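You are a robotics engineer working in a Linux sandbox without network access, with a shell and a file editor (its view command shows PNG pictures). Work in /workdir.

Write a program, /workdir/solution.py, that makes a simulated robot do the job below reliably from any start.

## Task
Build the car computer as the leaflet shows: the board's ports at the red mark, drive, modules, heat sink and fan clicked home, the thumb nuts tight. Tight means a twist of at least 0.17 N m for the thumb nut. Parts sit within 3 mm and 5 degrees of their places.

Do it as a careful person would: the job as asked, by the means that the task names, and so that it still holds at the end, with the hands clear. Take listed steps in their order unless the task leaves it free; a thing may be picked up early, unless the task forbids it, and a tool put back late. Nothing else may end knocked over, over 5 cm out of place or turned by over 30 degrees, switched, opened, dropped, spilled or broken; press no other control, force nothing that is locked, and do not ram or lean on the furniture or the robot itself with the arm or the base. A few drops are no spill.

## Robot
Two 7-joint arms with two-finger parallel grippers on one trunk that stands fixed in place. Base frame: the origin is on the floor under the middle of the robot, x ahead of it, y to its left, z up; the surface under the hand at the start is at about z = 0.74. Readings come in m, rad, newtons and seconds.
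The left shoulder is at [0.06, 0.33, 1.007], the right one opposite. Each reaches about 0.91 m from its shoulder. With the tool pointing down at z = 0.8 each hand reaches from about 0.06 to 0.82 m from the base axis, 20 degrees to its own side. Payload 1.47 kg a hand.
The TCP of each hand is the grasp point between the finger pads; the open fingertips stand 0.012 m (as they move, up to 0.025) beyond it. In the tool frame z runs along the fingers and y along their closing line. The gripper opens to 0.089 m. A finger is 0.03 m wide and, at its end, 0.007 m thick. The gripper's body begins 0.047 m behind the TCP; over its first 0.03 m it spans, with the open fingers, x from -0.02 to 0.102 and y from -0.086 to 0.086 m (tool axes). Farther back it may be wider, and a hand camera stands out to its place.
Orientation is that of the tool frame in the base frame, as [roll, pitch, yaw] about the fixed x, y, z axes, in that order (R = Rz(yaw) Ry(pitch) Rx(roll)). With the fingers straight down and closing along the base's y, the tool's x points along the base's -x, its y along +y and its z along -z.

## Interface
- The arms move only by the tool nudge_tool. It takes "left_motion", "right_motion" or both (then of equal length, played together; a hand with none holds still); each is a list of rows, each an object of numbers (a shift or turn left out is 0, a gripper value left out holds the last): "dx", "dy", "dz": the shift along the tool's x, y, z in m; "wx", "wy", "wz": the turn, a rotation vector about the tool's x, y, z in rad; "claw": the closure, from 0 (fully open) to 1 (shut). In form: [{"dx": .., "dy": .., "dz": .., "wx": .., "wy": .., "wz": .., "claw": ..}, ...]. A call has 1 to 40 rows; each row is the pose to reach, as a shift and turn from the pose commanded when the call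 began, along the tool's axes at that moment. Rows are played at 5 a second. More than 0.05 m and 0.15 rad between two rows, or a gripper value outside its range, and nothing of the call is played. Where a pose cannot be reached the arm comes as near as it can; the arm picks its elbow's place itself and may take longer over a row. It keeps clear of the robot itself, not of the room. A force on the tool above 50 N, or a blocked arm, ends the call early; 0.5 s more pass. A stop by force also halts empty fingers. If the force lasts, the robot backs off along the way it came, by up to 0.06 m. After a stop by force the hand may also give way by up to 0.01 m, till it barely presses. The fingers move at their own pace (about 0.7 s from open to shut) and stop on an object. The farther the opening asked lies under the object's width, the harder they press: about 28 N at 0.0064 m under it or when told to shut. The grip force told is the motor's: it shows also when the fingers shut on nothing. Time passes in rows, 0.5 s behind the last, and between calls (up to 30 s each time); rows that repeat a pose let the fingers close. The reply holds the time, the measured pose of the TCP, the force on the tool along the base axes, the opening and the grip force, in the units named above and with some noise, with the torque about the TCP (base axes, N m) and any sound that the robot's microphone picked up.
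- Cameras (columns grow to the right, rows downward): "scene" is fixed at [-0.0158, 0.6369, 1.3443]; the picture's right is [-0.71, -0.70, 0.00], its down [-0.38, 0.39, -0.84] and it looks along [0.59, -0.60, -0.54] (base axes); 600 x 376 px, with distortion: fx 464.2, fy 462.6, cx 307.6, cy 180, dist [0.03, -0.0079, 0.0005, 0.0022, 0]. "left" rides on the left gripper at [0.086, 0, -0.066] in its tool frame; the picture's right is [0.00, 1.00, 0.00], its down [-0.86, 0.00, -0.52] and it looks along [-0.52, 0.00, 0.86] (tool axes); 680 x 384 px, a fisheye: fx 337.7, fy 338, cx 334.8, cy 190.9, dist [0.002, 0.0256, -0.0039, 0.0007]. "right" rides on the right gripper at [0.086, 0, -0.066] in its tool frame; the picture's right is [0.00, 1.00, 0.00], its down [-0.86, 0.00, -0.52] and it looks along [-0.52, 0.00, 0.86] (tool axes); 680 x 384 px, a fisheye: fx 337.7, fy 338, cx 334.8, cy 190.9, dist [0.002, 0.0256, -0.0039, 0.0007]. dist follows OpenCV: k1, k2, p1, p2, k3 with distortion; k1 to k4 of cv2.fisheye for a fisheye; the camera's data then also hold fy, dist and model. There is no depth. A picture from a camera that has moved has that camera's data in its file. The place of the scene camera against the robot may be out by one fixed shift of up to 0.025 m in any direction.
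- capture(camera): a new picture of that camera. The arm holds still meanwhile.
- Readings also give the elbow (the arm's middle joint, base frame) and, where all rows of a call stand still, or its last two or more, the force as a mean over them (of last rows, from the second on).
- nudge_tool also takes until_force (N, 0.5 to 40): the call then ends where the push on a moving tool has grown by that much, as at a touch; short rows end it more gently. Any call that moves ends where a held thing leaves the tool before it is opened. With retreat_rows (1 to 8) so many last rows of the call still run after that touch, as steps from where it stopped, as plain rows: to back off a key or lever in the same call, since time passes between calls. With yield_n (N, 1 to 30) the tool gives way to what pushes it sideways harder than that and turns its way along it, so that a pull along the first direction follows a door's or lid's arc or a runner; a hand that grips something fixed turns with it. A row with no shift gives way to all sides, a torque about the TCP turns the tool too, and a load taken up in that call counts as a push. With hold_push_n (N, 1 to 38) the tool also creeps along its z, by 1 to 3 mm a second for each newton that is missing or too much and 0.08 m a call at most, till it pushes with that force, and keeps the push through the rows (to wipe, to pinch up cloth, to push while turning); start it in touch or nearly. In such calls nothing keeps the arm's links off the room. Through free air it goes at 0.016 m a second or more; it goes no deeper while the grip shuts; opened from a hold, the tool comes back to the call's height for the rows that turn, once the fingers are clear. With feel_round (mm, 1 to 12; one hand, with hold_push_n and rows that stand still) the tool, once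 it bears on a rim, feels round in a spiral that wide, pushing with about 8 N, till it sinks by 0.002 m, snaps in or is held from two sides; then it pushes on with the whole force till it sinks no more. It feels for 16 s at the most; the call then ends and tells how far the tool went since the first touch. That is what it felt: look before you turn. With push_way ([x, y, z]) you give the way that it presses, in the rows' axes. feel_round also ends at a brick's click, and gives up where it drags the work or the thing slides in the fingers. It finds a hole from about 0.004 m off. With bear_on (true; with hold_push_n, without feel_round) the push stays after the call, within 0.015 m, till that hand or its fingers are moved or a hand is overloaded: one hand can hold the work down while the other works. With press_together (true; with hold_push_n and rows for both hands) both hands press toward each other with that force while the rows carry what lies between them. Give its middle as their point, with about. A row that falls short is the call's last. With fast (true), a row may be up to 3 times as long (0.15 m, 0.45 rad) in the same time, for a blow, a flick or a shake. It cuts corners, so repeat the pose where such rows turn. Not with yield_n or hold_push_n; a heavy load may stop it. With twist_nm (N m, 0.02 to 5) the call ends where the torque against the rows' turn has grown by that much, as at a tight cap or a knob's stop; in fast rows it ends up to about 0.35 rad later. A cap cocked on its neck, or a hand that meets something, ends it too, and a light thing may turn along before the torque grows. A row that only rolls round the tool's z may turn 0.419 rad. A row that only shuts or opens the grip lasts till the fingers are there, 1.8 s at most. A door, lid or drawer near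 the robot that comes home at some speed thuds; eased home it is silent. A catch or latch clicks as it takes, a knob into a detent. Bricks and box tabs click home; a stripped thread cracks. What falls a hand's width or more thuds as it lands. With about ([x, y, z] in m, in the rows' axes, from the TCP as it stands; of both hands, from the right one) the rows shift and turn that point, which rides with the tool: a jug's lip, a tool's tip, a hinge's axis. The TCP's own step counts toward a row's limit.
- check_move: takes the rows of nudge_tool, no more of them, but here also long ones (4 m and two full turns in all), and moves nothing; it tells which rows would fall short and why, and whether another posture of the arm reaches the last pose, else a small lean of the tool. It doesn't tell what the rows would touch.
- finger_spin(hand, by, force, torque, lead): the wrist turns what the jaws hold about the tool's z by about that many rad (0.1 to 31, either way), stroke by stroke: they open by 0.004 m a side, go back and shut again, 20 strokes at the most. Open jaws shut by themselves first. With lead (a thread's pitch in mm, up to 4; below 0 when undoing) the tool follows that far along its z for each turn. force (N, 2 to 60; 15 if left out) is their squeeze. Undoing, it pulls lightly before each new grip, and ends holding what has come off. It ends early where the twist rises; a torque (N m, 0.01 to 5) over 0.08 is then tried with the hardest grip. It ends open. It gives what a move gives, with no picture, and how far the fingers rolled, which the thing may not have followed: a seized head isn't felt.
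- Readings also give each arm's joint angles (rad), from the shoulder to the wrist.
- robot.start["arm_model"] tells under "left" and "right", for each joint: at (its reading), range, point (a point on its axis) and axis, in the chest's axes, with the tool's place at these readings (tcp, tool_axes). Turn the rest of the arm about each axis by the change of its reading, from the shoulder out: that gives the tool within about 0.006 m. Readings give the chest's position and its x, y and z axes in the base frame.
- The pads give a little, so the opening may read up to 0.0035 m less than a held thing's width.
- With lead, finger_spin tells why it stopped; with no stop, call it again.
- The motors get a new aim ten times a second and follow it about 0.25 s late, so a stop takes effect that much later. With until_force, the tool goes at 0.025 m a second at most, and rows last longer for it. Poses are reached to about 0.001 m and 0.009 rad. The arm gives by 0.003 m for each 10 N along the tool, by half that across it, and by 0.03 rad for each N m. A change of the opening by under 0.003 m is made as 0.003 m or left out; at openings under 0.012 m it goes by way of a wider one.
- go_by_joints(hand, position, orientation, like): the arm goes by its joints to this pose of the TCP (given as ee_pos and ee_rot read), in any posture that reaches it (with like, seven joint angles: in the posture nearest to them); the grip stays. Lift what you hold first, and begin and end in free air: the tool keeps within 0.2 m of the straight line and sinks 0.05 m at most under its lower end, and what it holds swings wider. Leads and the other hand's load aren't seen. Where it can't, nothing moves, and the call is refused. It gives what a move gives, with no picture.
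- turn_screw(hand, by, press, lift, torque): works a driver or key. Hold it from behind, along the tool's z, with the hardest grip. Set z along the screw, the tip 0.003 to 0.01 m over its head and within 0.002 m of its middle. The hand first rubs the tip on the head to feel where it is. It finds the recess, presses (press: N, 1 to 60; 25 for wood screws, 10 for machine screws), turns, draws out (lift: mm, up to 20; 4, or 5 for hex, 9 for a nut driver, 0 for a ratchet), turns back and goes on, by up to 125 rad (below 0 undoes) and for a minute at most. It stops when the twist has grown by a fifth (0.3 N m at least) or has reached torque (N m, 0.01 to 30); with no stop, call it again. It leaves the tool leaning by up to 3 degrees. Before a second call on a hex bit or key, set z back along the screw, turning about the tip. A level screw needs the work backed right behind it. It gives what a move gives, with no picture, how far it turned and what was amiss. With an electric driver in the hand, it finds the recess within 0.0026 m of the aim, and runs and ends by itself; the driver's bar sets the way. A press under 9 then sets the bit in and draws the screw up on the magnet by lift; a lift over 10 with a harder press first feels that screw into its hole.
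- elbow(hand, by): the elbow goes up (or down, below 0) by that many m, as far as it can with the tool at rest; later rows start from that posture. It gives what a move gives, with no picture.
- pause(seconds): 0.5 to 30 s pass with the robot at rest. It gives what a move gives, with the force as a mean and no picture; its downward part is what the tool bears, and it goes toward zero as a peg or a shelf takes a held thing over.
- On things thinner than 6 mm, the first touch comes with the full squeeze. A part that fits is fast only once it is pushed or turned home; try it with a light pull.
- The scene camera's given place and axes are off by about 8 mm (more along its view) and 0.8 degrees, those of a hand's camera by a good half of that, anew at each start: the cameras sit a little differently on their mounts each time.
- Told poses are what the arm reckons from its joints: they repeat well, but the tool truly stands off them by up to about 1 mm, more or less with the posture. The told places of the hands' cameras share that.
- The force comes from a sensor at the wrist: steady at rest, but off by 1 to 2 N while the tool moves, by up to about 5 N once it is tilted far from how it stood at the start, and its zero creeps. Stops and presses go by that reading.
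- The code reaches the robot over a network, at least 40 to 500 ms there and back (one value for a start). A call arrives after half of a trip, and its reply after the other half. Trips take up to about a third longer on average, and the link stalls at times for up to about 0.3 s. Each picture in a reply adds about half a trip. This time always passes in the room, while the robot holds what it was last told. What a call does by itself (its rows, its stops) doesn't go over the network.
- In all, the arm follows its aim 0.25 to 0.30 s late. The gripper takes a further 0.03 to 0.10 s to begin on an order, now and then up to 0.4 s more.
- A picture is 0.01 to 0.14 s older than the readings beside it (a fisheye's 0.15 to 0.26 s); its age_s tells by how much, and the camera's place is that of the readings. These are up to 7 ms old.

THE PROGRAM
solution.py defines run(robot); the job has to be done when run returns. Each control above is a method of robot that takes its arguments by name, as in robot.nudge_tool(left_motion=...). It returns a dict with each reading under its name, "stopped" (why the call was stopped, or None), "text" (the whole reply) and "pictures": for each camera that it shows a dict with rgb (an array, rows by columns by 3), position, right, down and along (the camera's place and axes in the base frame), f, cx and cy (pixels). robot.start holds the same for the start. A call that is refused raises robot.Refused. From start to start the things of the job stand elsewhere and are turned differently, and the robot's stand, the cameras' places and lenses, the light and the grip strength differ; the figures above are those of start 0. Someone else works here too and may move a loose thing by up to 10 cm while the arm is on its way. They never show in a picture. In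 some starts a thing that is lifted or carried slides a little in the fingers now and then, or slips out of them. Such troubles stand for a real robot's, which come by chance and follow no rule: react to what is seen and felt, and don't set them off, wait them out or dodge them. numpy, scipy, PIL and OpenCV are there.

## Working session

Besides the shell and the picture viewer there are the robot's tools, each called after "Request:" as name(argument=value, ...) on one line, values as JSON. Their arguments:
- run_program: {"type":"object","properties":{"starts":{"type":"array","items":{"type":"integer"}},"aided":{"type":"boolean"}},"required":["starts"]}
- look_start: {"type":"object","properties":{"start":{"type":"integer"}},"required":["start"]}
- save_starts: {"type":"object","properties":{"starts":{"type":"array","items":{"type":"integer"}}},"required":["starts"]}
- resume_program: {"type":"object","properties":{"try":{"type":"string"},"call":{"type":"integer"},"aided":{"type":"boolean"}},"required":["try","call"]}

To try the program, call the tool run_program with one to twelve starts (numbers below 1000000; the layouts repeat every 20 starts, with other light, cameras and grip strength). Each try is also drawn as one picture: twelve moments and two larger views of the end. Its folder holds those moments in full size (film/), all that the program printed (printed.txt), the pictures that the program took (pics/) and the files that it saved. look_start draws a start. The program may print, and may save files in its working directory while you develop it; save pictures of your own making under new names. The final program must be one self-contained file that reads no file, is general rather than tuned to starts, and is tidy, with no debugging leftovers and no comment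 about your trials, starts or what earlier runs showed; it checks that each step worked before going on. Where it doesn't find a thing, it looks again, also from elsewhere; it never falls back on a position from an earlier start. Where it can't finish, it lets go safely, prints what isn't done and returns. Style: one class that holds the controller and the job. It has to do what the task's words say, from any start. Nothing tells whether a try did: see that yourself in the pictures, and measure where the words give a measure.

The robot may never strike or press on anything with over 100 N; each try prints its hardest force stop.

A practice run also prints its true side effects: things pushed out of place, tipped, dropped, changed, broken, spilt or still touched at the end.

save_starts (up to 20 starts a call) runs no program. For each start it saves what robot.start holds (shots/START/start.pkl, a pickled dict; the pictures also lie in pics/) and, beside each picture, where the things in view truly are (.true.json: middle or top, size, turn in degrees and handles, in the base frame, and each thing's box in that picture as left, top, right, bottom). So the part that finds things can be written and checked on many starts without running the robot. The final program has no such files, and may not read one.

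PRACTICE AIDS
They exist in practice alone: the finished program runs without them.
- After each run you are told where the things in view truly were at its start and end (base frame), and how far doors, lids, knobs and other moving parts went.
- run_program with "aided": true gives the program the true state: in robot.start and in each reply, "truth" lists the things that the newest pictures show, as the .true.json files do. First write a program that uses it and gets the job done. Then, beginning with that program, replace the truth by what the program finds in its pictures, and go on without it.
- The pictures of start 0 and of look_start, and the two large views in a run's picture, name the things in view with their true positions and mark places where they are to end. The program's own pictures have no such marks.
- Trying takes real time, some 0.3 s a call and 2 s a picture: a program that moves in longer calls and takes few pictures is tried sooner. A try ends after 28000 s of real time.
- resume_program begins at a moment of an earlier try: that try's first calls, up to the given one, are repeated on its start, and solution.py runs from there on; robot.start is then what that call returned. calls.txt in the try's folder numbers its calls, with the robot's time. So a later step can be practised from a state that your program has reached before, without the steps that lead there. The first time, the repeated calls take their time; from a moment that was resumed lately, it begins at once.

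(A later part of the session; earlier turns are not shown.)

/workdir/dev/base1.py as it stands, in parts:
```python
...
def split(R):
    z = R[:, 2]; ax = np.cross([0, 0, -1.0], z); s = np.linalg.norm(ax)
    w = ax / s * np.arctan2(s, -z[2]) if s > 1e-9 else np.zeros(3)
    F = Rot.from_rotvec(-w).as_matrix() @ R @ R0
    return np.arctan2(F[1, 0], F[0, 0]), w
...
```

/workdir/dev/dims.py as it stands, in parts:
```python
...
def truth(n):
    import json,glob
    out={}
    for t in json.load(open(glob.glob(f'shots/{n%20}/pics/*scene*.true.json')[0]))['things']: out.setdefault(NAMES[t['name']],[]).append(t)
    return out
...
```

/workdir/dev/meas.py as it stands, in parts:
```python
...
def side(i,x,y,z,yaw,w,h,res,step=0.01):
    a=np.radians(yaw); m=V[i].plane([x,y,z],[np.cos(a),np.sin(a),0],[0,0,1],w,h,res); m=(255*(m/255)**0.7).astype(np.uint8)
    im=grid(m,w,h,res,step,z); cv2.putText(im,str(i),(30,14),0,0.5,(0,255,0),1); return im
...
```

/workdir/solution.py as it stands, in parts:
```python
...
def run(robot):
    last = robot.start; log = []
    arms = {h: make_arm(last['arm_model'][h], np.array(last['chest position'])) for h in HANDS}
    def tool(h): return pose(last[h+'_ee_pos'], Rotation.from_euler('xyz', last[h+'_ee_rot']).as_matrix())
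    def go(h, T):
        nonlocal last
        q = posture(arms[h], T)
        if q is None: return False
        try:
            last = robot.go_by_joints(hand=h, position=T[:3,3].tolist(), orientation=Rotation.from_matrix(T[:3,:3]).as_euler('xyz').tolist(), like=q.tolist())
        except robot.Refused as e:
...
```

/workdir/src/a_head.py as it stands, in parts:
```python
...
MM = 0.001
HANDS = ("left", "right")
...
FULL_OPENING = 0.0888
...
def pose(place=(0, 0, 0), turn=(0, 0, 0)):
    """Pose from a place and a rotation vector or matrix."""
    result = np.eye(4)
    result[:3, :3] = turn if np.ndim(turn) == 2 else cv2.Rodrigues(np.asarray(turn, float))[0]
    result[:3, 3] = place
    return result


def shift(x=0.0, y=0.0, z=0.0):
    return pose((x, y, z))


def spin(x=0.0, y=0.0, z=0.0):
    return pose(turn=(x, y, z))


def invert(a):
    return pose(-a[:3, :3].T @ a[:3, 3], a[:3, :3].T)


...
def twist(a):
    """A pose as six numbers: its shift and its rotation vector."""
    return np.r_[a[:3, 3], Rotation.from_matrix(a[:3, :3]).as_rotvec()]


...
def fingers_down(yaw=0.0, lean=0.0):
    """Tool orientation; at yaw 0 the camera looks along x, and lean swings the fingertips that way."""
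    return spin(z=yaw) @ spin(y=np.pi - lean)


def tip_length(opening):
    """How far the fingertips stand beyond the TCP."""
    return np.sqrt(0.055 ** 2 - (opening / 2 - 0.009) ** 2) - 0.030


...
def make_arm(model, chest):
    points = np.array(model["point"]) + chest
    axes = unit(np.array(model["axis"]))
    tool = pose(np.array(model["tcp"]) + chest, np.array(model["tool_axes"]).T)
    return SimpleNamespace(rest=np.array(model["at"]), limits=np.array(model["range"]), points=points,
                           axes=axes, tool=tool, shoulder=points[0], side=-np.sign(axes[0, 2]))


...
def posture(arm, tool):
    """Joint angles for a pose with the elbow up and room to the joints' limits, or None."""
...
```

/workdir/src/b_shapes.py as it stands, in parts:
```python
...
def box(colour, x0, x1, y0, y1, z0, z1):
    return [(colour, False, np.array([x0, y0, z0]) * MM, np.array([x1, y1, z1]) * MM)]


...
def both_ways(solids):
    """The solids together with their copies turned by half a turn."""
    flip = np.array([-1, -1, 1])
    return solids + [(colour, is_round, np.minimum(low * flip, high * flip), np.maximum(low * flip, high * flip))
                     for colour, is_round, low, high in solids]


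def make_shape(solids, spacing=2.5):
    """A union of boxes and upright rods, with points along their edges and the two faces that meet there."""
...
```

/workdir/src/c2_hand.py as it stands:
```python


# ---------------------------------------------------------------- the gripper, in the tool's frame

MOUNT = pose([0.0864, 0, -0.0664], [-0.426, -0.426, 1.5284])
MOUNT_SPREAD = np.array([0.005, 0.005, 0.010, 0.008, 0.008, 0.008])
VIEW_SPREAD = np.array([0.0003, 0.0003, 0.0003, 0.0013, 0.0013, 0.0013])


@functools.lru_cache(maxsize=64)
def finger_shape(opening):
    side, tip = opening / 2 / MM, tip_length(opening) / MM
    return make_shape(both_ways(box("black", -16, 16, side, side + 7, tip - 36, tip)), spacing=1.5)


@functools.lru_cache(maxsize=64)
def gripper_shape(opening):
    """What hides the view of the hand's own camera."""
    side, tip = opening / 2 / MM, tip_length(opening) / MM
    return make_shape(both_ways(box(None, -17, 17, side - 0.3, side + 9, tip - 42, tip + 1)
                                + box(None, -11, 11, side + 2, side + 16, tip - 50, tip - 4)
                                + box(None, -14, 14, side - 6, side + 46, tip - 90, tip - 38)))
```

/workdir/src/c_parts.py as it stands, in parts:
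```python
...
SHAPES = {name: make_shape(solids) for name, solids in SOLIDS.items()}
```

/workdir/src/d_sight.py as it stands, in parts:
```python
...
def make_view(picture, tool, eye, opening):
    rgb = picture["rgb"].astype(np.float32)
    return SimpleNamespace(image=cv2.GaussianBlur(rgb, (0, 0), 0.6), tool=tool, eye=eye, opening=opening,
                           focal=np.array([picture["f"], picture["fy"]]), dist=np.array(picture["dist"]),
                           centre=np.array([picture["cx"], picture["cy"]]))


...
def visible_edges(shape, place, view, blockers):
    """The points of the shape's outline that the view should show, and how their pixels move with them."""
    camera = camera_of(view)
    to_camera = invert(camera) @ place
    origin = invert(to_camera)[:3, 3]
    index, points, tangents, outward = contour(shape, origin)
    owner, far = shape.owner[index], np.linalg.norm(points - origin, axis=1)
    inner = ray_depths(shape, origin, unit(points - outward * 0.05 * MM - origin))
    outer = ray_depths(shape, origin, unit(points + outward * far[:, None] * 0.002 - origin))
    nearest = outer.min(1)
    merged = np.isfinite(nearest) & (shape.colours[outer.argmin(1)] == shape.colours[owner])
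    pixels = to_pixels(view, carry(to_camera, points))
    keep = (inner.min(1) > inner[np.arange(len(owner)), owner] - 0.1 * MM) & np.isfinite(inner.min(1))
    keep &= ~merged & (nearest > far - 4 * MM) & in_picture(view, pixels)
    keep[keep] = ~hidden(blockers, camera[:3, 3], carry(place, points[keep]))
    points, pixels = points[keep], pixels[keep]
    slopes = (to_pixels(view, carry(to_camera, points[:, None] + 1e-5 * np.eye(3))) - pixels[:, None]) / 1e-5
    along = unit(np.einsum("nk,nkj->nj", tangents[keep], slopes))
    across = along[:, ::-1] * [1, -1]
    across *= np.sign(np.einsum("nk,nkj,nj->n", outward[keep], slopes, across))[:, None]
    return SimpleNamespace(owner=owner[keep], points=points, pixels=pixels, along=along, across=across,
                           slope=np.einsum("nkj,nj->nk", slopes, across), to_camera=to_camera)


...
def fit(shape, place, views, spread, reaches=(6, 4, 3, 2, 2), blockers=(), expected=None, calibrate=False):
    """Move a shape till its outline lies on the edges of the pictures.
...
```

View /workdir/pics/m.png

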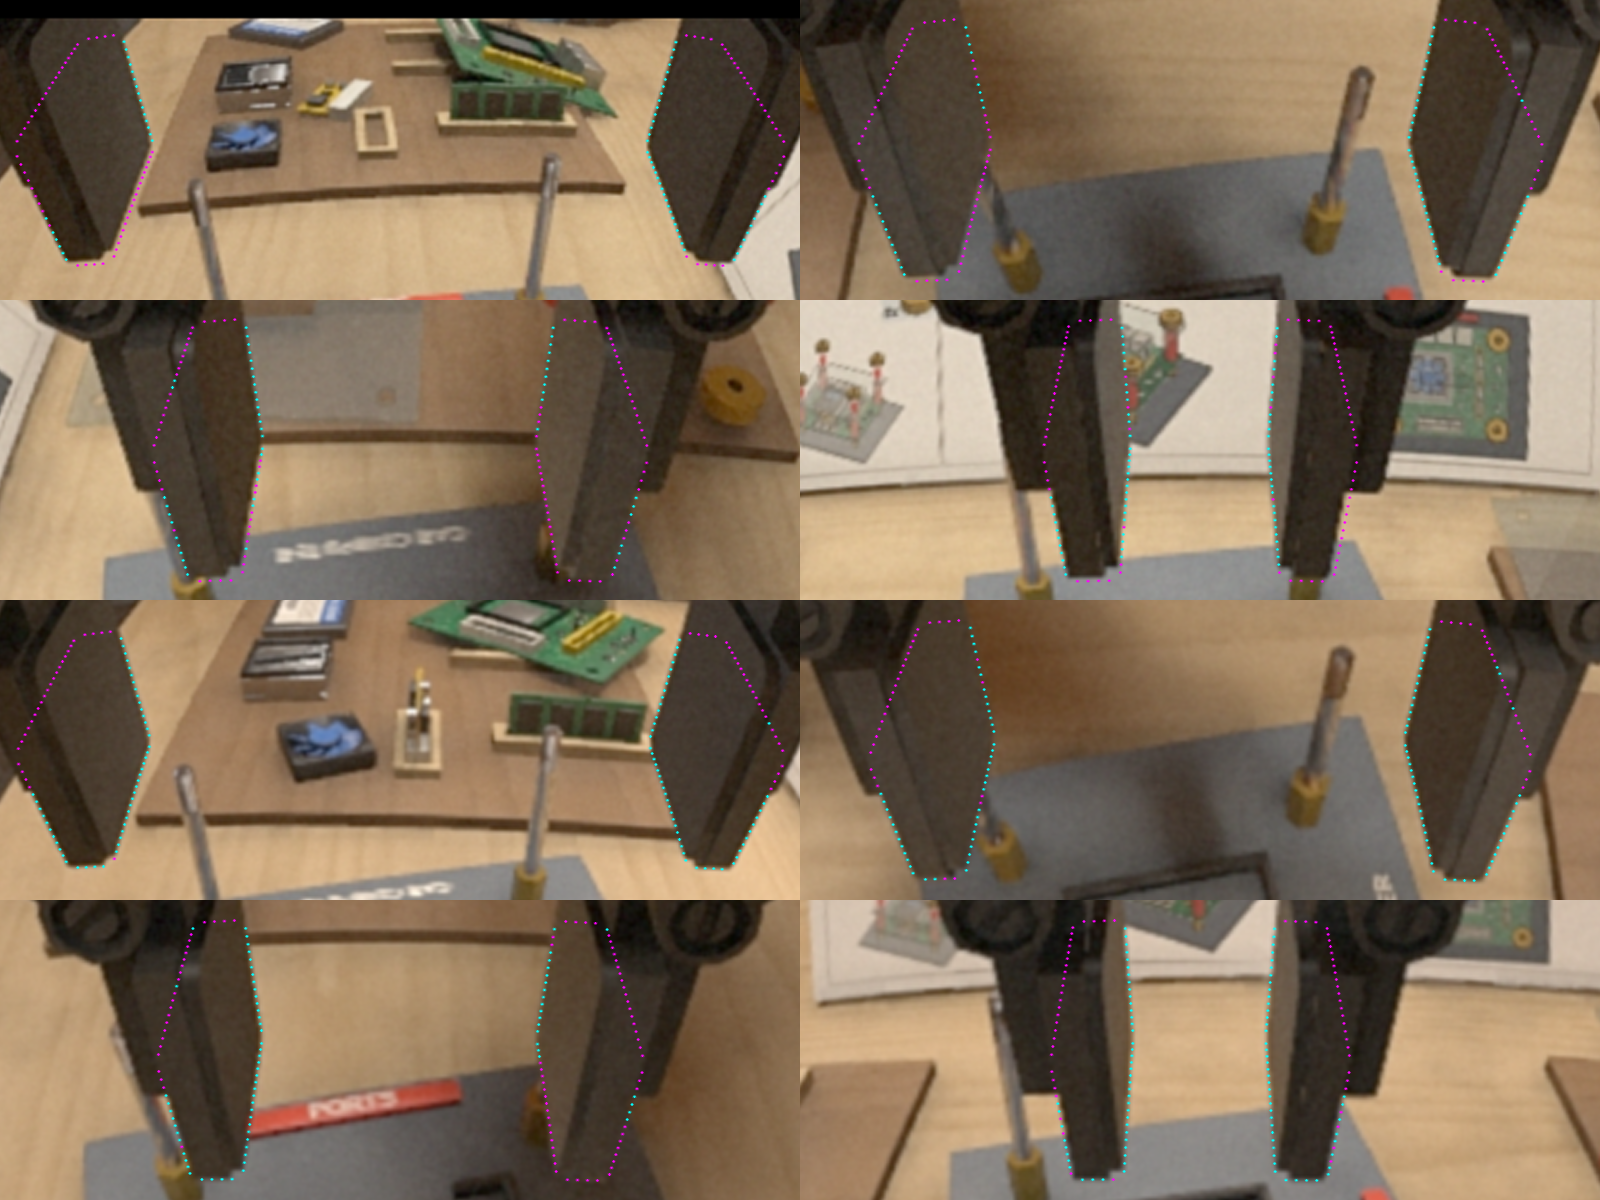

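```bash
cd /workdir && python3 - <<'E'
s=open('src/c2_hand.py').read()
s=s.replace('''make_shape(both_ways(box("black", -16, 16, side, side + 7, tip - 36, tip)), spacing=1.5)''','''make_shape(both_ways(box("black", -14.6, 15, side + 0.15, side + 7.6, tip - 26, tip - 2.2)
                                + box(None, -17, 17, side - 2, side + 30, tip - 60, tip - 25.9)
                                + box(None, -11, 16, side + 7.6, side + 30, tip - 26, tip - 7)), spacing=1.5)''')
open('src/c2_hand.py','w').write(s)
s=open('src/d_sight.py').read()
s=s.replace('''    merged = np.isfinite(nearest) & (shape.colours[outer.argmin(1)] == shape.colours[owner])
''','''    behind = shape.colours[outer.argmin(1)]
    merged = np.isfinite(nearest) & ((behind == shape.colours[owner]) | (behind == ""))
''')
open('src/d_sight.py','w').write(s)
E
cat > dev/exp_base.py <<'E'

import pickle, time
np.set_printoptions(precision=2,suppress=True,linewidth=170)
NAMES={'computer chassis':'chassis','main board':'board','clear cover':'cover','red spacer':'spacer','disk drive':'drive','heat sink':'sink','cooling fan':'fan','memory module':'memory','power module':'power','thumb nut':'nut'}
def deg(a): return np.degrees(a)
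def tw(a): t=twist(a); return np.r_[t[:3]*1e3,deg(t[3:])]
class X:
    def __init__(s,robot):
        s.robot=robot; s.state=robot.start; s.log=[]; s.truth={}
        s.arms={h:make_arm(ARM[h],np.array(s.state['chest position'])) for h in HANDS}
        s.eyes={h:SimpleNamespace(mount=MOUNT.copy()) for h in HANDS}; s.note(robot.start)
    def note(s,r):
        T={}
        for t in r.get('truth') or []:
            if t['name'] in NAMES: T.setdefault(NAMES[t['name']],[]).append(t)
        s.truth.update(T)
    def tp(s,k,i=0):
        t=s.truth[k][i]; return shift(t['centre'][0],t['centre'][1],t['foot_top_z'][0])@spin(z=np.radians(t['yaw']))
    def call(s,name,say=None,**k):
        s.state=r=getattr(s.robot,name)(**k)
        if say or r['stopped']:
            h=k.get('hand') or ('left' if 'left_motion' in k else 'right')
            txt=' | '.join(l for l in r['text'].split('\n') if not l.startswith(('left_','right_','clock','chest')))
            print(f"  [{r['clock']:.0f}] {say}: p",np.array(r[h+'_ee_pos'])*1e3,'F',np.array(r[h+'_force']),'M',np.array(r[h+'_moment']),'w %.1f g %.0f'%(r[h+'_gripper_width']*1e3,r[h+'_gripper_force']),txt[:400])
        return r
    def tool(s,h): return pose(s.state[h+'_ee_pos'],Rotation.from_euler('xyz',s.state[h+'_ee_rot']).as_matrix())
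    def width(s,h): return s.state[h+'_gripper_width']
    def rows(s,h,rows,say=None,**k): return s.call('nudge_tool',say,**{h+'_motion':rows},**k)
    def move(s,h,T,step=0.03,say=None,opening=None,**k):
        d=twist(invert(s.tool(h))@T); n=int(min(40,max(1,np.ceil(max(np.linalg.norm(d[:3])/step,np.linalg.norm(d[3:])/0.12)))))
        rows=[dict(zip(('dx','dy','dz','wx','wy','wz'),map(float,d*(i+1)/n))) for i in range(n)]
        if opening is not None: rows[0]['claw']=float(np.clip(1-opening/FULL_OPENING,0,1))
        return s.rows(h,rows,say,**k)
    def settle(s,h,T,tol=0.0003):
        for i in range(5):
            e=twist(invert(s.tool(h))@T)
            if np.abs(e[:2]).max()<tol and np.abs(e[3:]).max()<0.004: break
            s.move(h,T)
        return i
    def jaws(s,h,w,say=None): return s.rows(h,[{'claw':float(np.clip(1-w/FULL_OPENING,0,1))}],say)
    def go(s,h,T):
        q=posture(s.arms[h],T)
        if q is None: return False
        try: s.call('go_by_joints',hand=h,position=T[:3,3].tolist(),orientation=Rotation.from_matrix(T[:3,:3]).as_euler('xyz').tolist(),like=q.tolist())
        except s.robot.Refused as e: print('refused',str(e)[:200]); return False
        return True
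    def shot(s,h,tag=''):
        s.rows(h,[{}]); r=s.robot.capture(camera=h); s.note(r)
        s.log.append(dict(hand=h,tag=tag,pic=r['pictures'][h],tool=s.tool(h),opening=s.width(h),truth=r.get('truth'),mount=s.eyes[h].mount))
        return make_view(r['pictures'][h],s.tool(h),s.eyes[h],s.width(h))
    def look(s,h,P,dist,yaw,lean,tag,zmin=0.885):
        for dy in (0,0.4,-0.4):
          for dl in (0,0.25,-0.25):
            R=fingers_down(yaw+dy,lean+dl); d=dist
            while True:
                T=shift(*(np.array(P)-R[:3,:3]@(np.array([0.086,0,-0.066])+d*np.array([-0.5186,0,0.855]))))@R
                if T[2,3]>=zmin: break
                d+=0.005
            if s.go(h,T): return s.shot(h,tag)
    def calibrate(s,h):
        sg=1 if h=='left' else -1; C=s.tp('chassis'); c=C[:3,3]+[0,0,0.025]
        V=[s.look(h,c,0.2,y*sg,pt,'chassis') for y,pt in ((0.5,0.2),(1.8,-0.1),(3.3,-0.25),(4.7,0.15))]; V=[v for v in V if v]
        r=fit(SHAPES['chassis'],C,V,[0.01,0.01,0.01,0.002,0.002,0.05],(20,14,10,6,4,3,2,2),calibrate=True)
        print('calib',h,tw(invert(C)@r.pose),round(r.match,2),(s.eyes[h].mount-MOUNT)[:3,3]*1e3); return r.pose
    def up(s,h,z=0.9):
        T=s.tool(h); T[2,3]=max(z,T[2,3]); s.move(h,T,0.04)
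    def pick(s,h,kind,P,grasps,width,extra=0.012):
        G=min(grasps,key=lambda G:s.cost(h,P@G)); T=P@G
        s.jaws(h,FULL_OPENING); s.go(h,shift(z=max(0.9-T[2,3],0.1))@T); V=[s.shot(h,kind+' far')]
        s.move(h,shift(z=0.05)@T); V.append(s.shot(h,kind+' near'))
        sp=[0.003,0.003,0.001,0.003,0.003,0.03 if kind not in('spacer','nut') else 1e-5]
        r=fit(SHAPES[kind],P,V,sp); print(kind,'seen',tw(invert(P)@r.pose),round(r.match,2),r.doubt*1e3); P=r.pose; T=P@G
        s.move(h,shift(z=0.03)@T,opening=width+extra); s.settle(h,shift(z=0.03)@T)
        s.move(h,T,0.01,until_force=6); s.settle(h,T); s.jaws(h,0,'grip'); H=invert(s.tool(h))@P
        s.move(h,shift(z=0.02)@s.tool(h),0.01,say='lift'); s.up(h)
        return H,G
    def cost(s,h,T):
        q=posture(s.arms[h],T)
        return 99 if q is None else abs(q[6])
    def inhand(s,h,kind,H,v):
        r=fit(SHAPES[kind],v.tool@H,[v],[0.001,0.001,0.0005,0.03,0.03,0.02 if kind not in('spacer','nut') else 1e-5]); H2=invert(v.tool)@r.pose
        print(kind,'in hand',tw(invert(H)@H2),round(r.match,2),r.count,r.doubt*1e3); return H2
    def base(s,kind,B,v,blockers):
        r=fit(SHAPES[kind],B,[v],[0.001,0.001,0.0005,0.001,0.001,0.01],blockers=blockers); print(kind,'base',tw(invert(B)@r.pose),round(r.match,2),r.count); return r.pose
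    def save(s): pickle.dump(s.log,open('log.pkl','wb'))
def G_(x,y,tip,w,yaw): return shift(x*MM,y*MM,tip*MM+tip_length(w*MM))@fingers_down(yaw)
def two(x,y,tip,w,yaw=0): return [G_(x,y,tip,w,yaw+k*np.pi) for k in (0,1)]
E
cat > dev/mk.sh <<'E'
#!/bin/bash
# usage: mk.sh files...  -> solution.py
cd /workdir; cat src/a_head.py src/b_shapes.py src/c_parts.py src/c2_hand.py src/d_sight.py "$@" > solution.py; python3 -m py_compile solution.py
E
chmod +x dev/mk.sh
python3 - <<'E'
import pickle
s=pickle.load(open('/workdir/shots/5/start.pkl','rb'))
open('/workdir/dev/arm.py','w').write('\nARM='+repr(s['arm_model'])+'\n')
print(s['text'][:1500])
E
cat > dev/exp1.py <<'E'
def run(robot):
    s=X(robot)
    try: main(s)
    finally: s.save()
def insert(s,h,kind,H,B,bkind,seat,above,width,force=25,others=()):
    goal=lambda z: B@seat@shift(z=z*MM)@invert(H)
    T=goal(above+5); s.go(h,shift(z=max(0.9-T[2,3],0.02))@T); v=s.shot(h,kind+' over')
    H=s.inhand(h,kind,H,v); B=s.base(bkind,B,v,[(SHAPES[kind],v.tool@H),*others])
    s.move(h,goal(above+5)); s.settle(h,goal(above+5)); v=s.shot(h,kind+' above')
    H=s.inhand(h,kind,H,v); B=s.base(bkind,B,v,[(SHAPES[kind],v.tool@H),*others])
    s.move(h,goal(above+2)); print('settle',s.settle(h,goal(above+2)))
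    rep=lambda t: print('   ',t,'part vs seat',tw(invert(B@seat)@s.tool(h)@H))
    rep('start')
    s.move(h,goal(-2),0.002,until_force=5,say='down'); rep('touch')
    z=tw(invert(B@seat)@s.tool(h)@H)[2]
    if z>above-1.5:
        s.rows(h,[{}]*3,'feel',hold_push_n=8,feel_round=3); rep('felt')
        s.move(h,shift(z=-(tw(invert(B@seat)@s.tool(h)@H)[2]+2)*MM)@s.tool(h),0.002,until_force=5,say='down'); rep('touch')
    if force:
        for i in range(8):
            r=s.move(h,shift(z=-0.0015)@s.tool(h),say='push'); rep('push')
            if r[h+'_force'][2]>force: break
        s.move(h,shift(z=0.0003*r[h+'_force'][2])@s.tool(h),say='ease'); rep('eased')
    v=s.shot(h,kind+' in'); H=s.inhand(h,kind,H,v)
    if force:
        s.move(h,shift(z=0.001)@s.tool(h),say='pull'); rep('pull')
    s.jaws(h,width+0.008,'open'); s.up(h,0.88); s.jaws(h,0.089); v=s.shot(h,kind+' done')
    r=fit(SHAPES[kind],B@seat,[v],[0.002,0.002,0.002,0.02,0.02,0.02],blockers=[(SHAPES[bkind],B),*others]); print(kind,'placed',tw(invert(B@seat)@r.pose),round(r.match,2),s.truth[kind])
    return r.pose
def main(s):
    s.go('right',shift(0.40,-0.30,1.0)@fingers_down(-0.5)); h='left'
    C=s.calibrate(h)
    def job(kind,grasps,width,B,bkind,seat,above,force=25,others=(),extra=0.012):
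        P=s.tp(kind); grasps=sorted(grasps,key=lambda G:max(s.cost(h,P@G),s.cost(h,B@seat@G)))[:1]
        H,G=s.pick(h,kind,P,grasps,width,extra); return insert(s,h,kind,H,B,bkind,seat,above,width,force,others)
    job('drive',two(0,0,1,54),0.054,C,'chassis',shift(z=0.010),6)
    B=job('board',two(0,46,7.5,18),0.018,C,'chassis',shift(z=0.029),59,0,extra=0.008)
    o=[(SHAPES['chassis'],C)]
    job('power',two(0,0,9,10),0.010,B,'board',shift(-0.005,-0.044,0.002),7,others=o)
    job('memory',two(0,0,10,4,np.pi/2),0.004,B,'board',shift(0.036,0,0.002),7,others=o)
    S=job('sink',two(0,0,6,46,np.pi/2),0.046,B,'board',shift(-0.018,0.003,0.003),4,others=o)
    job('fan',two(0,0,3.5,40,np.pi/2),0.040,S,'sink',shift(0,0,0.015),3,others=o)
    s.up(h,0.95); s.go(h,shift(0.40,0.38,1.0)@fingers_down(0.8))
E
dev/mk.sh dev/arm.py dev/exp_base.py dev/exp1.py
```

```text
clock: 0.0
left_ee_pos: [0.3817, 0.0864, 1.1085]
left_ee_rot: [3.142, 0.002, -3.14]
left_force: [0.0, 0.0, 0.0]
left_moment: [0.0, 0.0, 0.0]
left_gripper_width: 0.0887
left_gripper_force: 0.0
left_joint angles: [0.738, -0.246, -0.077, 1.89, -0.019, 1.494, -2.475]
left_elbow: [0.0471, 0.347, 1.3039]
right_ee_pos: [0.4471, -0.2227, 1.0112]
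right_ee_rot: [-3.141, 0.0, -3.14]
right_force: [0.0, 0.0, 0.0]
right_moment: [0.0, 0.0, 0.0]
right_gripper_width: 0.0887
right_gripper_force: 0.1
right_joint angles: [0.691, -0.274, -0.379, 2.176, -0.106, 1.223, -2.779]
right_elbow: [0.047, -0.3661, 1.3021]
chest position: [0.0001, 0.0001, 1.0069]
chest axes: [[1.0, 0.0004, 0.0], [-0.0004, 1.0, 0.0], [0.0, 0.0, 1.0]]
```

Request:
run_program(starts=[5], aided=true)

```text
start 5: the program ran to its end; ended at 390 s after 324 calls; force stops 0; side effects: none; picture: runs/007_start5/film.png
truly, at the start (base frame, m): computer chassis middle [0.532, 0.073, 0.784], turned 78.0 degrees; main board middle [0.633, 0.391, 0.766], turned -94.0 degrees; clear cover middle [0.662, -0.154, 0.768], turned 85.0 degrees; red spacer middle [0.516, -0.076, 0.769], turned 127.0 degrees; red spacer middle [0.568, -0.155, 0.769], turned 28.0 degrees; red spacer middle [0.53, -0.201, 0.769], turned -90.0 degrees; red spacer middle [0.554, -0.238, 0.769], turned -165.0 degrees; disk drive middle [0.501, 0.438, 0.753], turned -94.0 degrees; heat sink middle [0.494, 0.34, 0.757], turned -94.0 degrees; cooling fan middle [0.489, 0.26, 0.754], turned -94.0 degrees; memory module middle [0.64, 0.265, 0.763], turned -94.0 degrees; power module middle [0.563, 0.265, 0.764], turned -94.0 degrees; thumb nut middle [0.445, -0.068, 0.755], turned 118.0 degrees; thumb nut middle [0.472, -0.149, 0.755], turned -90.0 degrees; thumb nut middle [0.387, -0.225, 0.747], turned 64.0 degrees; thumb nut middle [0.409, -0.307, 0.747], turned -62.0 degrees
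truly, at the end (base frame, m): computer chassis middle [0.529, 0.072, 0.784], turned 78.0 degrees; main board middle [0.529, 0.072, 0.778], turned 77.0 degrees; clear cover middle [0.662, -0.154, 0.768], turned 85.0 degrees; red spacer middle [0.516, -0.076, 0.769], turned 127.0 degrees; red spacer middle [0.568, -0.155, 0.769], turned 28.0 degrees; red spacer middle [0.53, -0.201, 0.769], turned -90.0 degrees; red spacer middle [0.554, -0.238, 0.769], turned -165.0 degrees; heat sink middle [0.522, 0.055, 0.782], turned 77.0 degrees; cooling fan middle [0.522, 0.055, 0.794], turned 77.0 degrees; memory module middle [0.539, 0.106, 0.789], turned 76.0 degrees; power module middle [0.571, 0.056, 0.791], turned 78.0 degrees; thumb nut middle [0.445, -0.068, 0.755], turned 118.0 degrees; thumb nut middle [0.472, -0.149, 0.755], turned -90.0 degrees; thumb nut middle [0.387, -0.225, 0.747], turned 64.0 degrees; thumb nut middle [0.409, -0.307, 0.747], turned -62.0 degrees; large parts board middle [0.57, 0.345, 0.748], turned -94.0 degrees
 28 left joints allow a turn about the tool's z of: [0.873, -6.283]
    push part vs seat [ 0.66  1.93  6.06  0.1   0.54 -1.29]
  [372] push: p [522.6  54.9 816.6] F [-6.6  0.8  6.6] M [-0.24 -0.03  0.58] w 40.0 g 28 left joints allow a turn about the tool's z of: [0.873, -6.283]
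    push part vs seat [ 0.66  1.93  6.06  0.1   0.54 -1.29]
  [373] push: p [522.6  54.9 816.6] F [-8.4  1.8 10.4] M [-0.21  0.02  0.57] w 40.0 g 27 left joints allow a turn about the tool's z of: [0.873, -6.283]
    push part vs seat [ 0.66  1.93  6.06  0.1   0.54 -1.29]
  [374] push: p [522.6  54.9 816.6] F [-9.1  2.3 12.2] M [-0.18  0.05  0.57] w 40.0 g 28 left joints allow a turn about the tool's z of: [0.873, -6.283]
    push part vs seat [ 0.66  1.93  6.06  0.1   0.54 -1.29]
  [375] push: p [522.6  54.9 816.6] F [-10.8   3.5  15.8] M [-0.18  0.11  0.56] w 40.0 g 28 left joints allow a turn about the tool's z of: [0.873, -6.283]
    push part vs seat [ 0.66  1.93  6.06  0.1   0.54 -1.41]
  [376] push: p [522.7  54.8 816.6] F [-11.5   4.   17.6] M [-0.16  0.15  0.55] w 40.0 g 28 left joints allow a turn about the tool's z of: [0.873, -6.283]
    push part vs seat [ 0.61  1.87  6.06  0.21  0.48 -1.41]
  [377] push: p [522.7  54.8 816.6] F [-13.2   5.1  21.5] M [-0.12  0.22  0.53] w 40.0 g 28 left joints allow a turn about the tool's z of: [0.873, -6.283]
    push part vs seat [ 0.64  1.86  6.06  0.21  0.42 -1.41]
  [378] push: p [522.8  54.8 816.6] F [-14.    5.6  23.1] M [-0.11  0.25  0.53] w 40.0 g 28 left joints allow a turn about the tool's z of: [0.873, -6.283]
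    push part vs seat [ 0.63  1.77  6.06  0.21  0.48 -1.41]
  [379] ease: p [522.8  54.8 816.6] F [-8.   1.8 10.2] M [-0.21  0.08  0.53] w 40.0 g 28 left joints allow a turn about the tool's z of: [0.873, -6.283]
    eased part vs seat [ 0.63  1.77  6.06  0.21  0.48 -1.41]
fan in hand [ 0.06 -0.05  0.02 -0.12  0.53  0.14] 0.34 76 [ 0.2   0.45  0.38 10.66 14.68 11.2 ]
  [381] pull: p [522.8  54.8 816.6] F [-7.2  1.2  8.4] M [-0.21  0.05  0.52] w 40.0 g 28 left joints allow a turn about the tool's z of: [0.873, -6.283]
    pull part vs seat [ 0.69  1.71  6.08  0.09  1.01 -1.27]
  [383] open: p [522.7  54.9 816.5] F [-0.1  0.5 -0.4] M [-0.07 -0.02  0.01] w 48.1 g 0 left joints allow a turn about the tool's z of: [0.873, -6.283]
fan placed [ 2.15  0.99  1.83  0.4  -0.12 -1.45] 0.35 [{'name': 'cooling fan', 'centre': [0.522, 0.055, 0.794], 'size': [0.04, 0.04, 0.012], 'yaw': 77.0, 'tilt': 0, 'foot_top_z': [0.788, 0.8]}]
```

```bash
cd /workdir && sed -E 's/ ?(left|right) joints allow a turn about the tool.s z of: \[[^]]*\]//; s/ M \[[^]]*\]//' runs/007_start5/printed.txt | awk '/part vs seat/{sub(/.*part vs seat/,"");printf "   => %s\n",$0;next}{printf "%s%s", (NR>1&&last!~/=>/?"\n":""),$0; last=$0}' | grep -v '^$' | cut -c1-260 | head -120
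```

```text
calib left [-0.51 -0.12  0.47 -0.07  0.05  0.2 ] 0.87 [ 8.05 -0.92 -3.52]
drive seen [ 1.66 -0.05 -0.14  0.01 -0.05  0.41] 0.84 [0.28 0.24 0.3  2.79 2.37 1.84]
  [34] grip: p [500.3 436.  770.9] F [ 0.2  0.1 -0.2] w 53.9 g 28
  [36] lift: p [501.  436.  791.4] F [-0.1 -0.1 -0.6] w 53.9 g 27
drive in hand [-0.88 -0.47  1.23  0.72 -0.1   0.25] 0.7 236 [0.19 0.04 0.16 4.97 2.43 1.7 ]
chassis base [ 0.38 -0.29 -0.15 -0.07  0.01 -0.03] 0.85 551
drive in hand [-0.03 -0.05  0.07 -0.08 -0.13 -0.02] 0.58 236 [0.18 0.06 0.16 6.46 3.01 1.94]
chassis base [-0.01  0.46  0.04  0.09 -0.07  0.07] 0.77 505
settle 0   =>  [ 0.26  0.29  8.22  0.   -0.04 -0.1 ]
  [53] down: p [532.3  73.9 773.8] F [-0.2  0.1  0.8] w 53.9 g 28 | stopped in row 6 (left hand): the force on the tool changed by as much as was asked; the commanded pose now lies on the row's line, as far along as the tool got   =>  [-0.3  -0.43  1.72  0.   
  [54] push: p [532.3  73.9 773.7] F [-0.3  0.3  2.2] w 53.9 g 28   =>  [-0.3  -0.41  1.62  0.06 -0.04 -0.1 ]
  [55] push: p [532.5  73.8 773.5] F [-1.7  1.1  6.3] w 53.9 g 28   =>  [-0.31 -0.59  1.41  0.17 -0.15 -0.1 ]
  [56] push: p [532.5  73.9 773.5] F [-3.1  1.5  8.8] w 53.9 g 27   =>  [-0.28 -0.52  1.42  0.29  0.02 -0.05]
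  [57] push: p [532.5  73.9 773.4] F [-3.1  2.6 11.4] w 53.9 g 28   =>  [-0.28 -0.61  1.32  0.06  0.02 -0.04]
  [58] push: p [532.5  73.9 773.3] F [-5.9  3.2 14.2] w 53.9 g 28   =>  [-0.28 -0.57  1.22  0.18  0.02 -0.04]
  [59] push: p [532.5  74.1 773.4] F [-5.3  3.9 15.4] w 53.9 g 28   =>  [-0.13 -0.55  1.32  0.12  0.13  0.01]
  [60] push: p [532.5  74.1 773.3] F [-8.9  5.1 20. ] w 53.9 g 28   =>  [-0.17 -0.59  1.23  0.    0.25  0.01]
  [61] push: p [532.3  74.4 772.3] F [-7.1  5.1 19.8] w 53.9 g 28 | heard: snap   =>  [ 0.17 -0.27  0.22  0.18  0.02 -0.04]
  [62] ease: p [532.3  74.4 772.3] F [-3.6  1.8  9.9] w 53.9 g 28   =>  [ 0.17 -0.22  0.22  0.29  0.02 -0.05]
drive in hand [ 0.2   0.04  0.14  0.33 -0.4   0.09] 0.58 236 [0.19 0.06 0.16 7.06 3.16 1.75]
  [64] pull: p [532.3  74.4 772.3] F [-3.   1.5  8.6] w 53.9 g 28   =>  [ 0.36 -0.19  0.36  0.62 -0.39  0.04]
  [66] open: p [532.2  74.4 772.2] F [-0.3  0.1 -0.1] w 62.1 g 0
drive placed [ 0.79 -0.13 -1.51  0.68 -0.52 -0.15] 0.78 [{'name': 'disk drive', 'centre': [0.532, 0.073, 0.754], 'size': [0.078, 0.054, 0.01], 'yaw': 78.0, 'tilt': 0, 'foot_top_z': [0.749, 0.759]}]
board seen [ 1.11  0.19  0.98  0.05 -0.02  0.31] 0.77 [0.24 0.24 0.23 1.65 1.51 1.18]
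  [93] grip: p [679.1 386.9 791.2] F [1.  0.4 3.4] w 18.0 g 28
  [95] lift: p [678.5 387.  808.9] F [-0.3  0.2 -1.1] w 18.0 g 28
board in hand [ 0.37 -0.04  0.32 -0.18 -0.07  0.1 ] 0.74 504 [0.06 0.05 0.08 1.81 1.43 0.99]
chassis base [-0.02 -0.16 -0.54  0.   -0.01  0.11] 0.78 391
board in hand [ 0.06  0.03 -0.03  0.01 -0.03  0.1 ] 0.74 500 [0.07 0.05 0.09 1.79 1.41 1.  ]
chassis base [ 0.42  0.   -0.02 -0.01  0.01 -0.17] 0.67 281
settle 4   =>  [-0.27  0.12 61.33  0.14 -0.05  0.09]
  [113] down: p [487.6  82.  847.3] F [-0.3  0.1  0.7] w 18.0 g 28 | stopped in row 11 (left hand): the force on the tool changed by as much as was asked; the commanded pose now lies on the row's line, as far along as the tool got   =>  [-0.08 -0.85 45.79 -0.4
board in hand [ 0.12 -0.   -0.08 -0.05 -0.05  0.04] 0.71 500 [0.06 0.05 0.09 1.88 1.48 1.  ]
  [115] open: p [487.7  82.1 847.2] F [-0.1  0.1 -0.2] w 25.5 g 0
board placed [ 0.44  0.35  1.38 -0.23 -0.12  0.1 ] 0.71 [{'name': 'main board', 'centre': [0.532, 0.073, 0.778], 'size': [0.132, 0.112, 0.018], 'yaw': 78.0, 'tilt': 0, 'foot_top_z': [0.769, 0.787]}]
power seen [-2.56 -0.28  0.18  0.06  0.01  0.29] 0.67 [0.46 0.25 0.86 2.63 2.99 3.22]
  [142] grip: p [563.  268.2 781.4] F [-0.3 -0.1 -0.1] w 9.9 g 28
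  [143] lift: p [562.7 268.2 801.6] F [-0.1  0.  -0.7] w 9.9 g 28
power in hand [-0.29 -0.32 -0.09 -0.71 -0.48  0.38] 0.4 58 [ 0.64  0.2   0.44  7.68 20.69  4.59]
board base [-0.72  0.21  0.33  0.02  0.02  0.02] 0.77 647
power in hand [ 0.81  0.21  0.03  0.54  0.55 -0.36] 0.55 58 [ 0.52  0.17  0.46  7.08 25.26  5.49]
board base [-0.01 -0.14  0.08  0.01 -0.02 -0.15] 0.75 480
settle 4   =>  [ 0.23 -0.63  9.33  0.12 -0.24 -0.13]
  [165] down: p [574.2  56.7 811.4] F [-0.1  0.2  0.1] w 9.9 g 28 | stopped in row 5 (left hand): the force on the tool changed by as much as was asked; the commanded pose now lies on the row's line, as far along as the tool got   =>  [-0.5  -1.07  5.23  0.12 
  [166] push: p [574.2  56.7 811.4] F [-0.9  0.5  2.1] w 9.9 g 28   =>  [-0.5  -1.07  5.23  0.12 -0.24 -0.13]
  [167] push: p [574.2  56.6 811.4] F [-1.4 -0.2  4.8] w 9.9 g 28   =>  [-0.53 -1.09  5.23  0.12 -0.36 -0.13]
  [168] push: p [574.2  56.6 811.3] F [-2.2  0.1  6.7] w 9.9 g 27   =>  [-0.53 -1.09  5.13  0.12 -0.36 -0.13]
  [169] push: p [574.2  56.6 811.3] F [-1.8  0.7  9.2] w 9.9 g 28   =>  [-0.49 -1.32  5.13 -0.28 -0.42 -0.02]
  [170] push: p [574.2  56.6 811.3] F [-4.   0.9 11.6] w 9.9 g 28   =>  [-0.49 -1.25  5.13 -0.17 -0.42 -0.02]
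  [171] push: p [574.2  56.6 811.3] F [-4.2  1.9 14.6] w 9.9 g 27   =>  [-0.49 -1.39  5.13 -0.4  -0.42 -0.02]
  [172] push: p [574.8  56.5 811.2] F [-5.3  2.6 16.1] w 9.9 g 28   =>  [-0.5  -1.93  5.03 -0.28 -0.36 -0.13]
  [173] push: p [575.   56.4 811.2] F [-6.6  3.2 19.2] w 9.9 g 28   =>  [-0.56 -2.21  5.03 -0.4  -0.36 -0.02]
  [174] ease: p [575.   56.3 811.2] F [-1.7  0.6  9.3] w 9.9 g 28   =>  [-0.66 -2.23  5.03 -0.4  -0.36 -0.14]
power in hand [ 0.85 -0.49  0.14 -0.75  0.68  0.57] 0.51 65 [ 0.5   0.14  0.43  5.66 19.2   4.73]
  [176] pull: p [575.   56.3 811.2] F [-0.6  0.1  7.3] w 9.9 g 28   =>  [ 0.19 -2.73  5.18 -1.15  0.32  0.43]
  [178] open: p [574.6  56.6 811.1] F [-0.3  0.1 -0.3] w 18.0 g 0
power placed [-0.23 -0.44  0.25  1.13  0.    0.74] 0.48 [{'name': 'power module', 'centre': [0.574, 0.059, 0.791], 'size': [0.044, 0.01, 0.033], 'yaw': 78.0, 'tilt': 9, 'foot_top_z': [0.771, 0.811]}]
memory seen [ 0.2   2.53  0.03 -0.    0.    0.43] 0.52 [0.25 2.43 0.99 3.   2.89 2.42]
  [204] grip: p [642.9 264.4 782.2] F [-0.4 -0.1  0. ] w 3.5 g 26
  [205] lift: p [642.2 264.6 802.9] F [-0.3  0.  -0.5] w 3.5 g 25
memory in hand [ 0.11 -0.22 -0.02  0.11  0.94  0.68] 0.35 83 [ 0.25  0.98  0.5  29.64  7.14  5.83]
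board base [-1.13 -1.36 -0.12 -0.   -0.02  0.13] 0.74 729
memory in hand [ 0.32  0.12 -0.01 -0.24 -2.04 -0.12] 0.32 54 [ 0.28  0.98  0.5  29.05  8.12  9.14]
board base [-0.09  0.22  0.35  0.03 -0.02  0.09] 0.7 573
settle 4   =>  [-0.33 -0.32  9.72 -0.05  0.16  0.14]
  [226] down: p [539.9 107.1 811.9] F [-0.5  0.4  0.7] w 3.5 g 25 | stopped in row 5 (left hand): the force on the tool changed by as much as was asked; the commanded pose now lies on the row's line, as far along as the tool got   =>  [-0.59 -0.56  5.12 -0.05 
  [227] push: p [539.8 107.6 811.8] F [-0.7  0.1  3. ] w 3.5 g 26   =>  [-0.16 -0.39  5.03 -0.11  0.22  0.14]
  [228] push: p [540.  107.4 811.7] F [-2.3  0.9  5.5] w 3.5 g 26   =>  [-0.28 -0.76  4.93 -0.34  0.16  0.26]
  [229] push: p [540.2 107.3 811.6] F [-2.1  1.5  6.5] w 3.5 g 26   =>  [-0.3  -1.08  4.83 -0.51  0.11  0.37]
  [230] push: p [540.6 107.4 811.4] F [-3.7  2.2  9.9] w 3.5 g 26   =>  [-0.16 -1.59  4.63 -0.74  0.17  0.37]
  [231] push: p [541.1 107.3 811.3] F [-3.3  1.7 11. ] w 3.5 g 25   =>  [-0.2  -2.2   4.53 -0.91  0.23  0.31]
  [232] push: p [541.1 107.2 811.2] F [-4.2  2.2 12.7] w 3.5 g 25   =>  [-0.29 -2.29  4.43 -1.03  0.23  0.37]
  [233] push: p [541.1 106.7 810.9] F [-5.   2.6 14.6] w 3.5 g 25   =>  [-0.79 -2.46  4.13 -1.14  0.23  0.37]
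  [234] push: p [541.2 106.7 809.8] F [-5.6  3.2 15.9] w 3.5 g 26   =>  [-0.77 -2.55  3.03 -1.14  0.23  0.37]
  [235] ease: p [541.4 106.7 809.8] F [-0.8  0.8  7.6] w 3.5 g 26   =>  [-0.73 -2.57  3.03 -0.86  0.23  0.37]
memory in hand [-0.2   0.04  0.   -0.07  1.76  0.22] 0.29 82 [ 0.34  0.99  0.5  29.78  8.25  7.88]
  [237] pull: p [541.5 106.7 809.8] F [0.3 0.3 5.6] w 3.5 g 26   =>  [-0.9  -2.56  3.03 -0.82  1.98  0.59]
  [238] open: p [541.1 107.  809.7] F [-0.4  0.2 -0.2] w 11.9 g 0
memory placed [ 1.1   1.85  0.48 -0.46 -2.9   0.3 ] 0.56 [{'name': 'memory module', 'centre': [0.543, 0.106, 0.79], 'size': [0.004, 0.068, 0.03], 'yaw': 77.0, 'tilt': 6, 'foot_top_z': [0.771, 0.808]}]
sink seen [ 0.24  0.27  1.15  0.01 -0.01  0.1 ] 0.79 [0.24 0.28 0.34 2.59 2.84 2.95]
  [266] grip: p [494.6 340.1 778.8] F [-0.3  0.  -0.2] w 46.1 g 28
  [268] lift: p [494.5 340.1 798.9] F [-0.1  0.3 -0.8] w 46.1 g 28
sink in hand [-0.12  0.36  0.39 -0.62 -0.23  0.14] 0.74 164 [0.09 0.22 0.18 3.68 5.74 4.12]
board base [-1.17 -1.26  0.23  0.01 -0.02  0.08] 0.68 680
sink in hand [-0.11 -0.09 -0.05  0.03 -0.2  -0.04] 0.64 162 [0.11 0.25 0.21 4.09 7.14 4.85]
board base [-0.11  0.4   0.03  0.    0.    0.05] 0.56 398
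settle 4   =>  [ 0.11 -0.4   6.9  -0.1   0.06  0.  ]
  [289] down: p [526.7  54.8 805.8] F [-0.4  0.6  0.1] w 46.1 g 28 | stopped in row 5 (left hand): the force on the tool changed by as much as was asked; the commanded pose now lies on the row's line, as far along as the tool got   =>  [-0.04 -0.71  3.   -0.1 
  [296] feel: p [523.7  55.9 805.5] F [-0.2  0.2  0.5] w 46.1 g 28 | the left tool went since the first touch: [-0.0031, 0.0014, 0.0003] | stopped in row 3 (left hand): it sank and bears again, or is held from two sides; the commanded pose is now the measured 
  [298] down: p [524.3  56.  805.6] F [-0.1  0.2  0.1] w 46.1 g 28 | stopped in row 3 (left hand): the force on the tool changed by as much as was asked; the commanded pose now lies on the row's line, as far along as the tool got   =>  [ 0.56  1.32  2.81 -1.19
  [298] push: p [524.3  55.9 805.5] F [-0.6  0.6  2.1] w 46.1 g 28   =>  [ 0.5   1.3   2.71 -1.19  0.18 -0.05]
  [299] push: p [524.3  55.9 805.4] F [-2.2  1.5  5.8] w 46.1 g 27   =>  [ 0.5   1.36  2.61 -1.08  0.18 -0.05]
  [300] push: p [524.4  55.7 805.3] F [-2.7  1.9  7.5] w 46.1 g 28   =>  [ 0.32  1.23  2.51 -1.08  0.18 -0.05]
  [301] push: p [524.4  55.7 805.2] F [-3.7  1.6 10.3] w 46.1 g 28   =>  [ 0.32  1.17  2.41 -1.19  0.18 -0.05]
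  [302] push: p [524.6  55.7 805.1] F [-4.4  2.  12.2] w 46.1 g 27   =>  [ 0.36  0.97  2.31 -1.19  0.18 -0.05]
  [303] push: p [524.6  55.5 805. ] F [-3.9  2.7 13.5] w 46.1 g 28   =>  [ 0.13  0.9   2.21 -1.25  0.24 -0.05]
  [304] push: p [524.5  55.5 803.8] F [-4.3  3.  15.5] w 46.1 g 28 | heard: snap   =>  [ 0.2   1.04  1.01 -1.19  0.07 -0.17]
  [305] push: p [524.9  55.2 803.7] F [-5.6  3.5 17.6] w 46.1 g 28   =>  [-0.01  0.53  0.91 -1.31  0.07 -0.17]
  [306] ease: p [524.8  55.2 803.7] F [-1.2  0.8  8.3] w 46.1 g 28   =>  [-0.03  0.62  0.91 -1.31  0.07 -0.17]
sink in hand [-0.17  0.36  0.16  1.42  1.11  0.09] 0.43 164 [0.12 0.33 0.25 4.65 7.92 5.63]
  [308] pull: p [524.8  55.3 803.7] F [-0.2  0.3  6.5] w 46.1 g 28   =>  [-0.11  1.    1.06  0.11  1.17 -0.09]
  [310] open: p [524.7  55.4 803.7] F [ 0.1  0.2 -0.4] w 53.9 g 0
sink placed [ 1.   -2.61 -5.4   0.02 -0.47 -0.83] 0.67 [{'name': 'heat sink', 'centre': [0.525, 0.056, 0.782], 'size': [0.046, 0.046, 0.018], 'yaw': 78.0, 'tilt': 0, 'foot_top_z': [0.773, 0.792]}]
fan seen [ 0.17 -0.74 -0.06  0.02  0.    0.28] 0.78 [0.24 0.32 0.48 2.98 2.97 5.2 ]
  [328] grip: p [488.5 259.8 775.9] F [0.  0.1 0. ] w 40.0 g 28
  [330] lift: p [488.4 260.  796.4] F [ 0.1  0.2 -0.4] w 40.0 g 28
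fan in hand [ 0.11 -0.74  0.1   1.02 -0.25 -0.13] 0.72 86 [0.13 0.28 0.25 6.64 9.14 6.81]
sink base [-1.98  0.87  0.08 -0.    0.    0.85] 0.61 178
fan in hand [-0.02  0.05  0.05 -0.83  0.52  0.61] 0.36 81 [ 0.17  0.48  0.39  9.19 12.39 12.36]
sink base [-0.08  1.84 -0.42 -0.01 -0.    0.01] 0.23 87
settle 4   =>  [ 0.4  -0.77  5.76 -0.02  0.14 -0.14]
  [351] down: p [524.9  53.9 816.4] F [-0.3  1.5  0. ] w 40.0 g 28 | stopped in row 3 (left hand): the force on the tool changed by as much as was asked; the commanded pose now lies on the row's line, as far along as the tool got   =>  [ 0.42 -0.58  5.86 -0.02
  [369] feel: p [522.5  54.8 816.6] F [-6.5  1.3  8.4] w 40.0 g 28 | the left tool went since the first touch: [-0.0026, 0.0007, 0.0001]   =>  [ 0.55  1.98  6.06  0.04  0.54 -1.29]
  [370] down: p [522.6  54.9 816.6] F [-2.7  0.6  1.3] w 40.0 g 28 | stopped in row 3 (left hand): the force on the tool changed by as much as was asked; the commanded pose now lies on the row's line, as far along as the tool got   =>  [ 0.66  1.9   6.06  0.04
  [371] push: p [522.6  54.9 816.6] F [-5.9  0.2  4.9] w 40.0 g 28   =>  [ 0.66  1.93  6.06  0.1   0.54 -1.29]
  [372] push: p [522.6  54.9 816.6] F [-6.6  0.8  6.6] w 40.0 g 28   =>  [ 0.66  1.93  6.06  0.1   0.54 -1.29]
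  [373] push: p [522.6  54.9 816.6] F [-8.4  1.8 10.4] w 40.0 g 27   =>  [ 0.66  1.93  6.06  0.1   0.54 -1.29]
  [374] push: p [522.6  54.9 816.6] F [-9.1  2.3 12.2] w 40.0 g 28   =>  [ 0.66  1.93  6.06  0.1   0.54 -1.29]
  [375] push: p [522.6  54.9 816.6] F [-10.8   3.5  15.8] w 40.0 g 28   =>  [ 0.66  1.93  6.06  0.1   0.54 -1.41]
  [376] push: p [522.7  54.8 816.6] F [-11.5   4.   17.6] w 40.0 g 28   =>  [ 0.61  1.87  6.06  0.21  0.48 -1.41]
```

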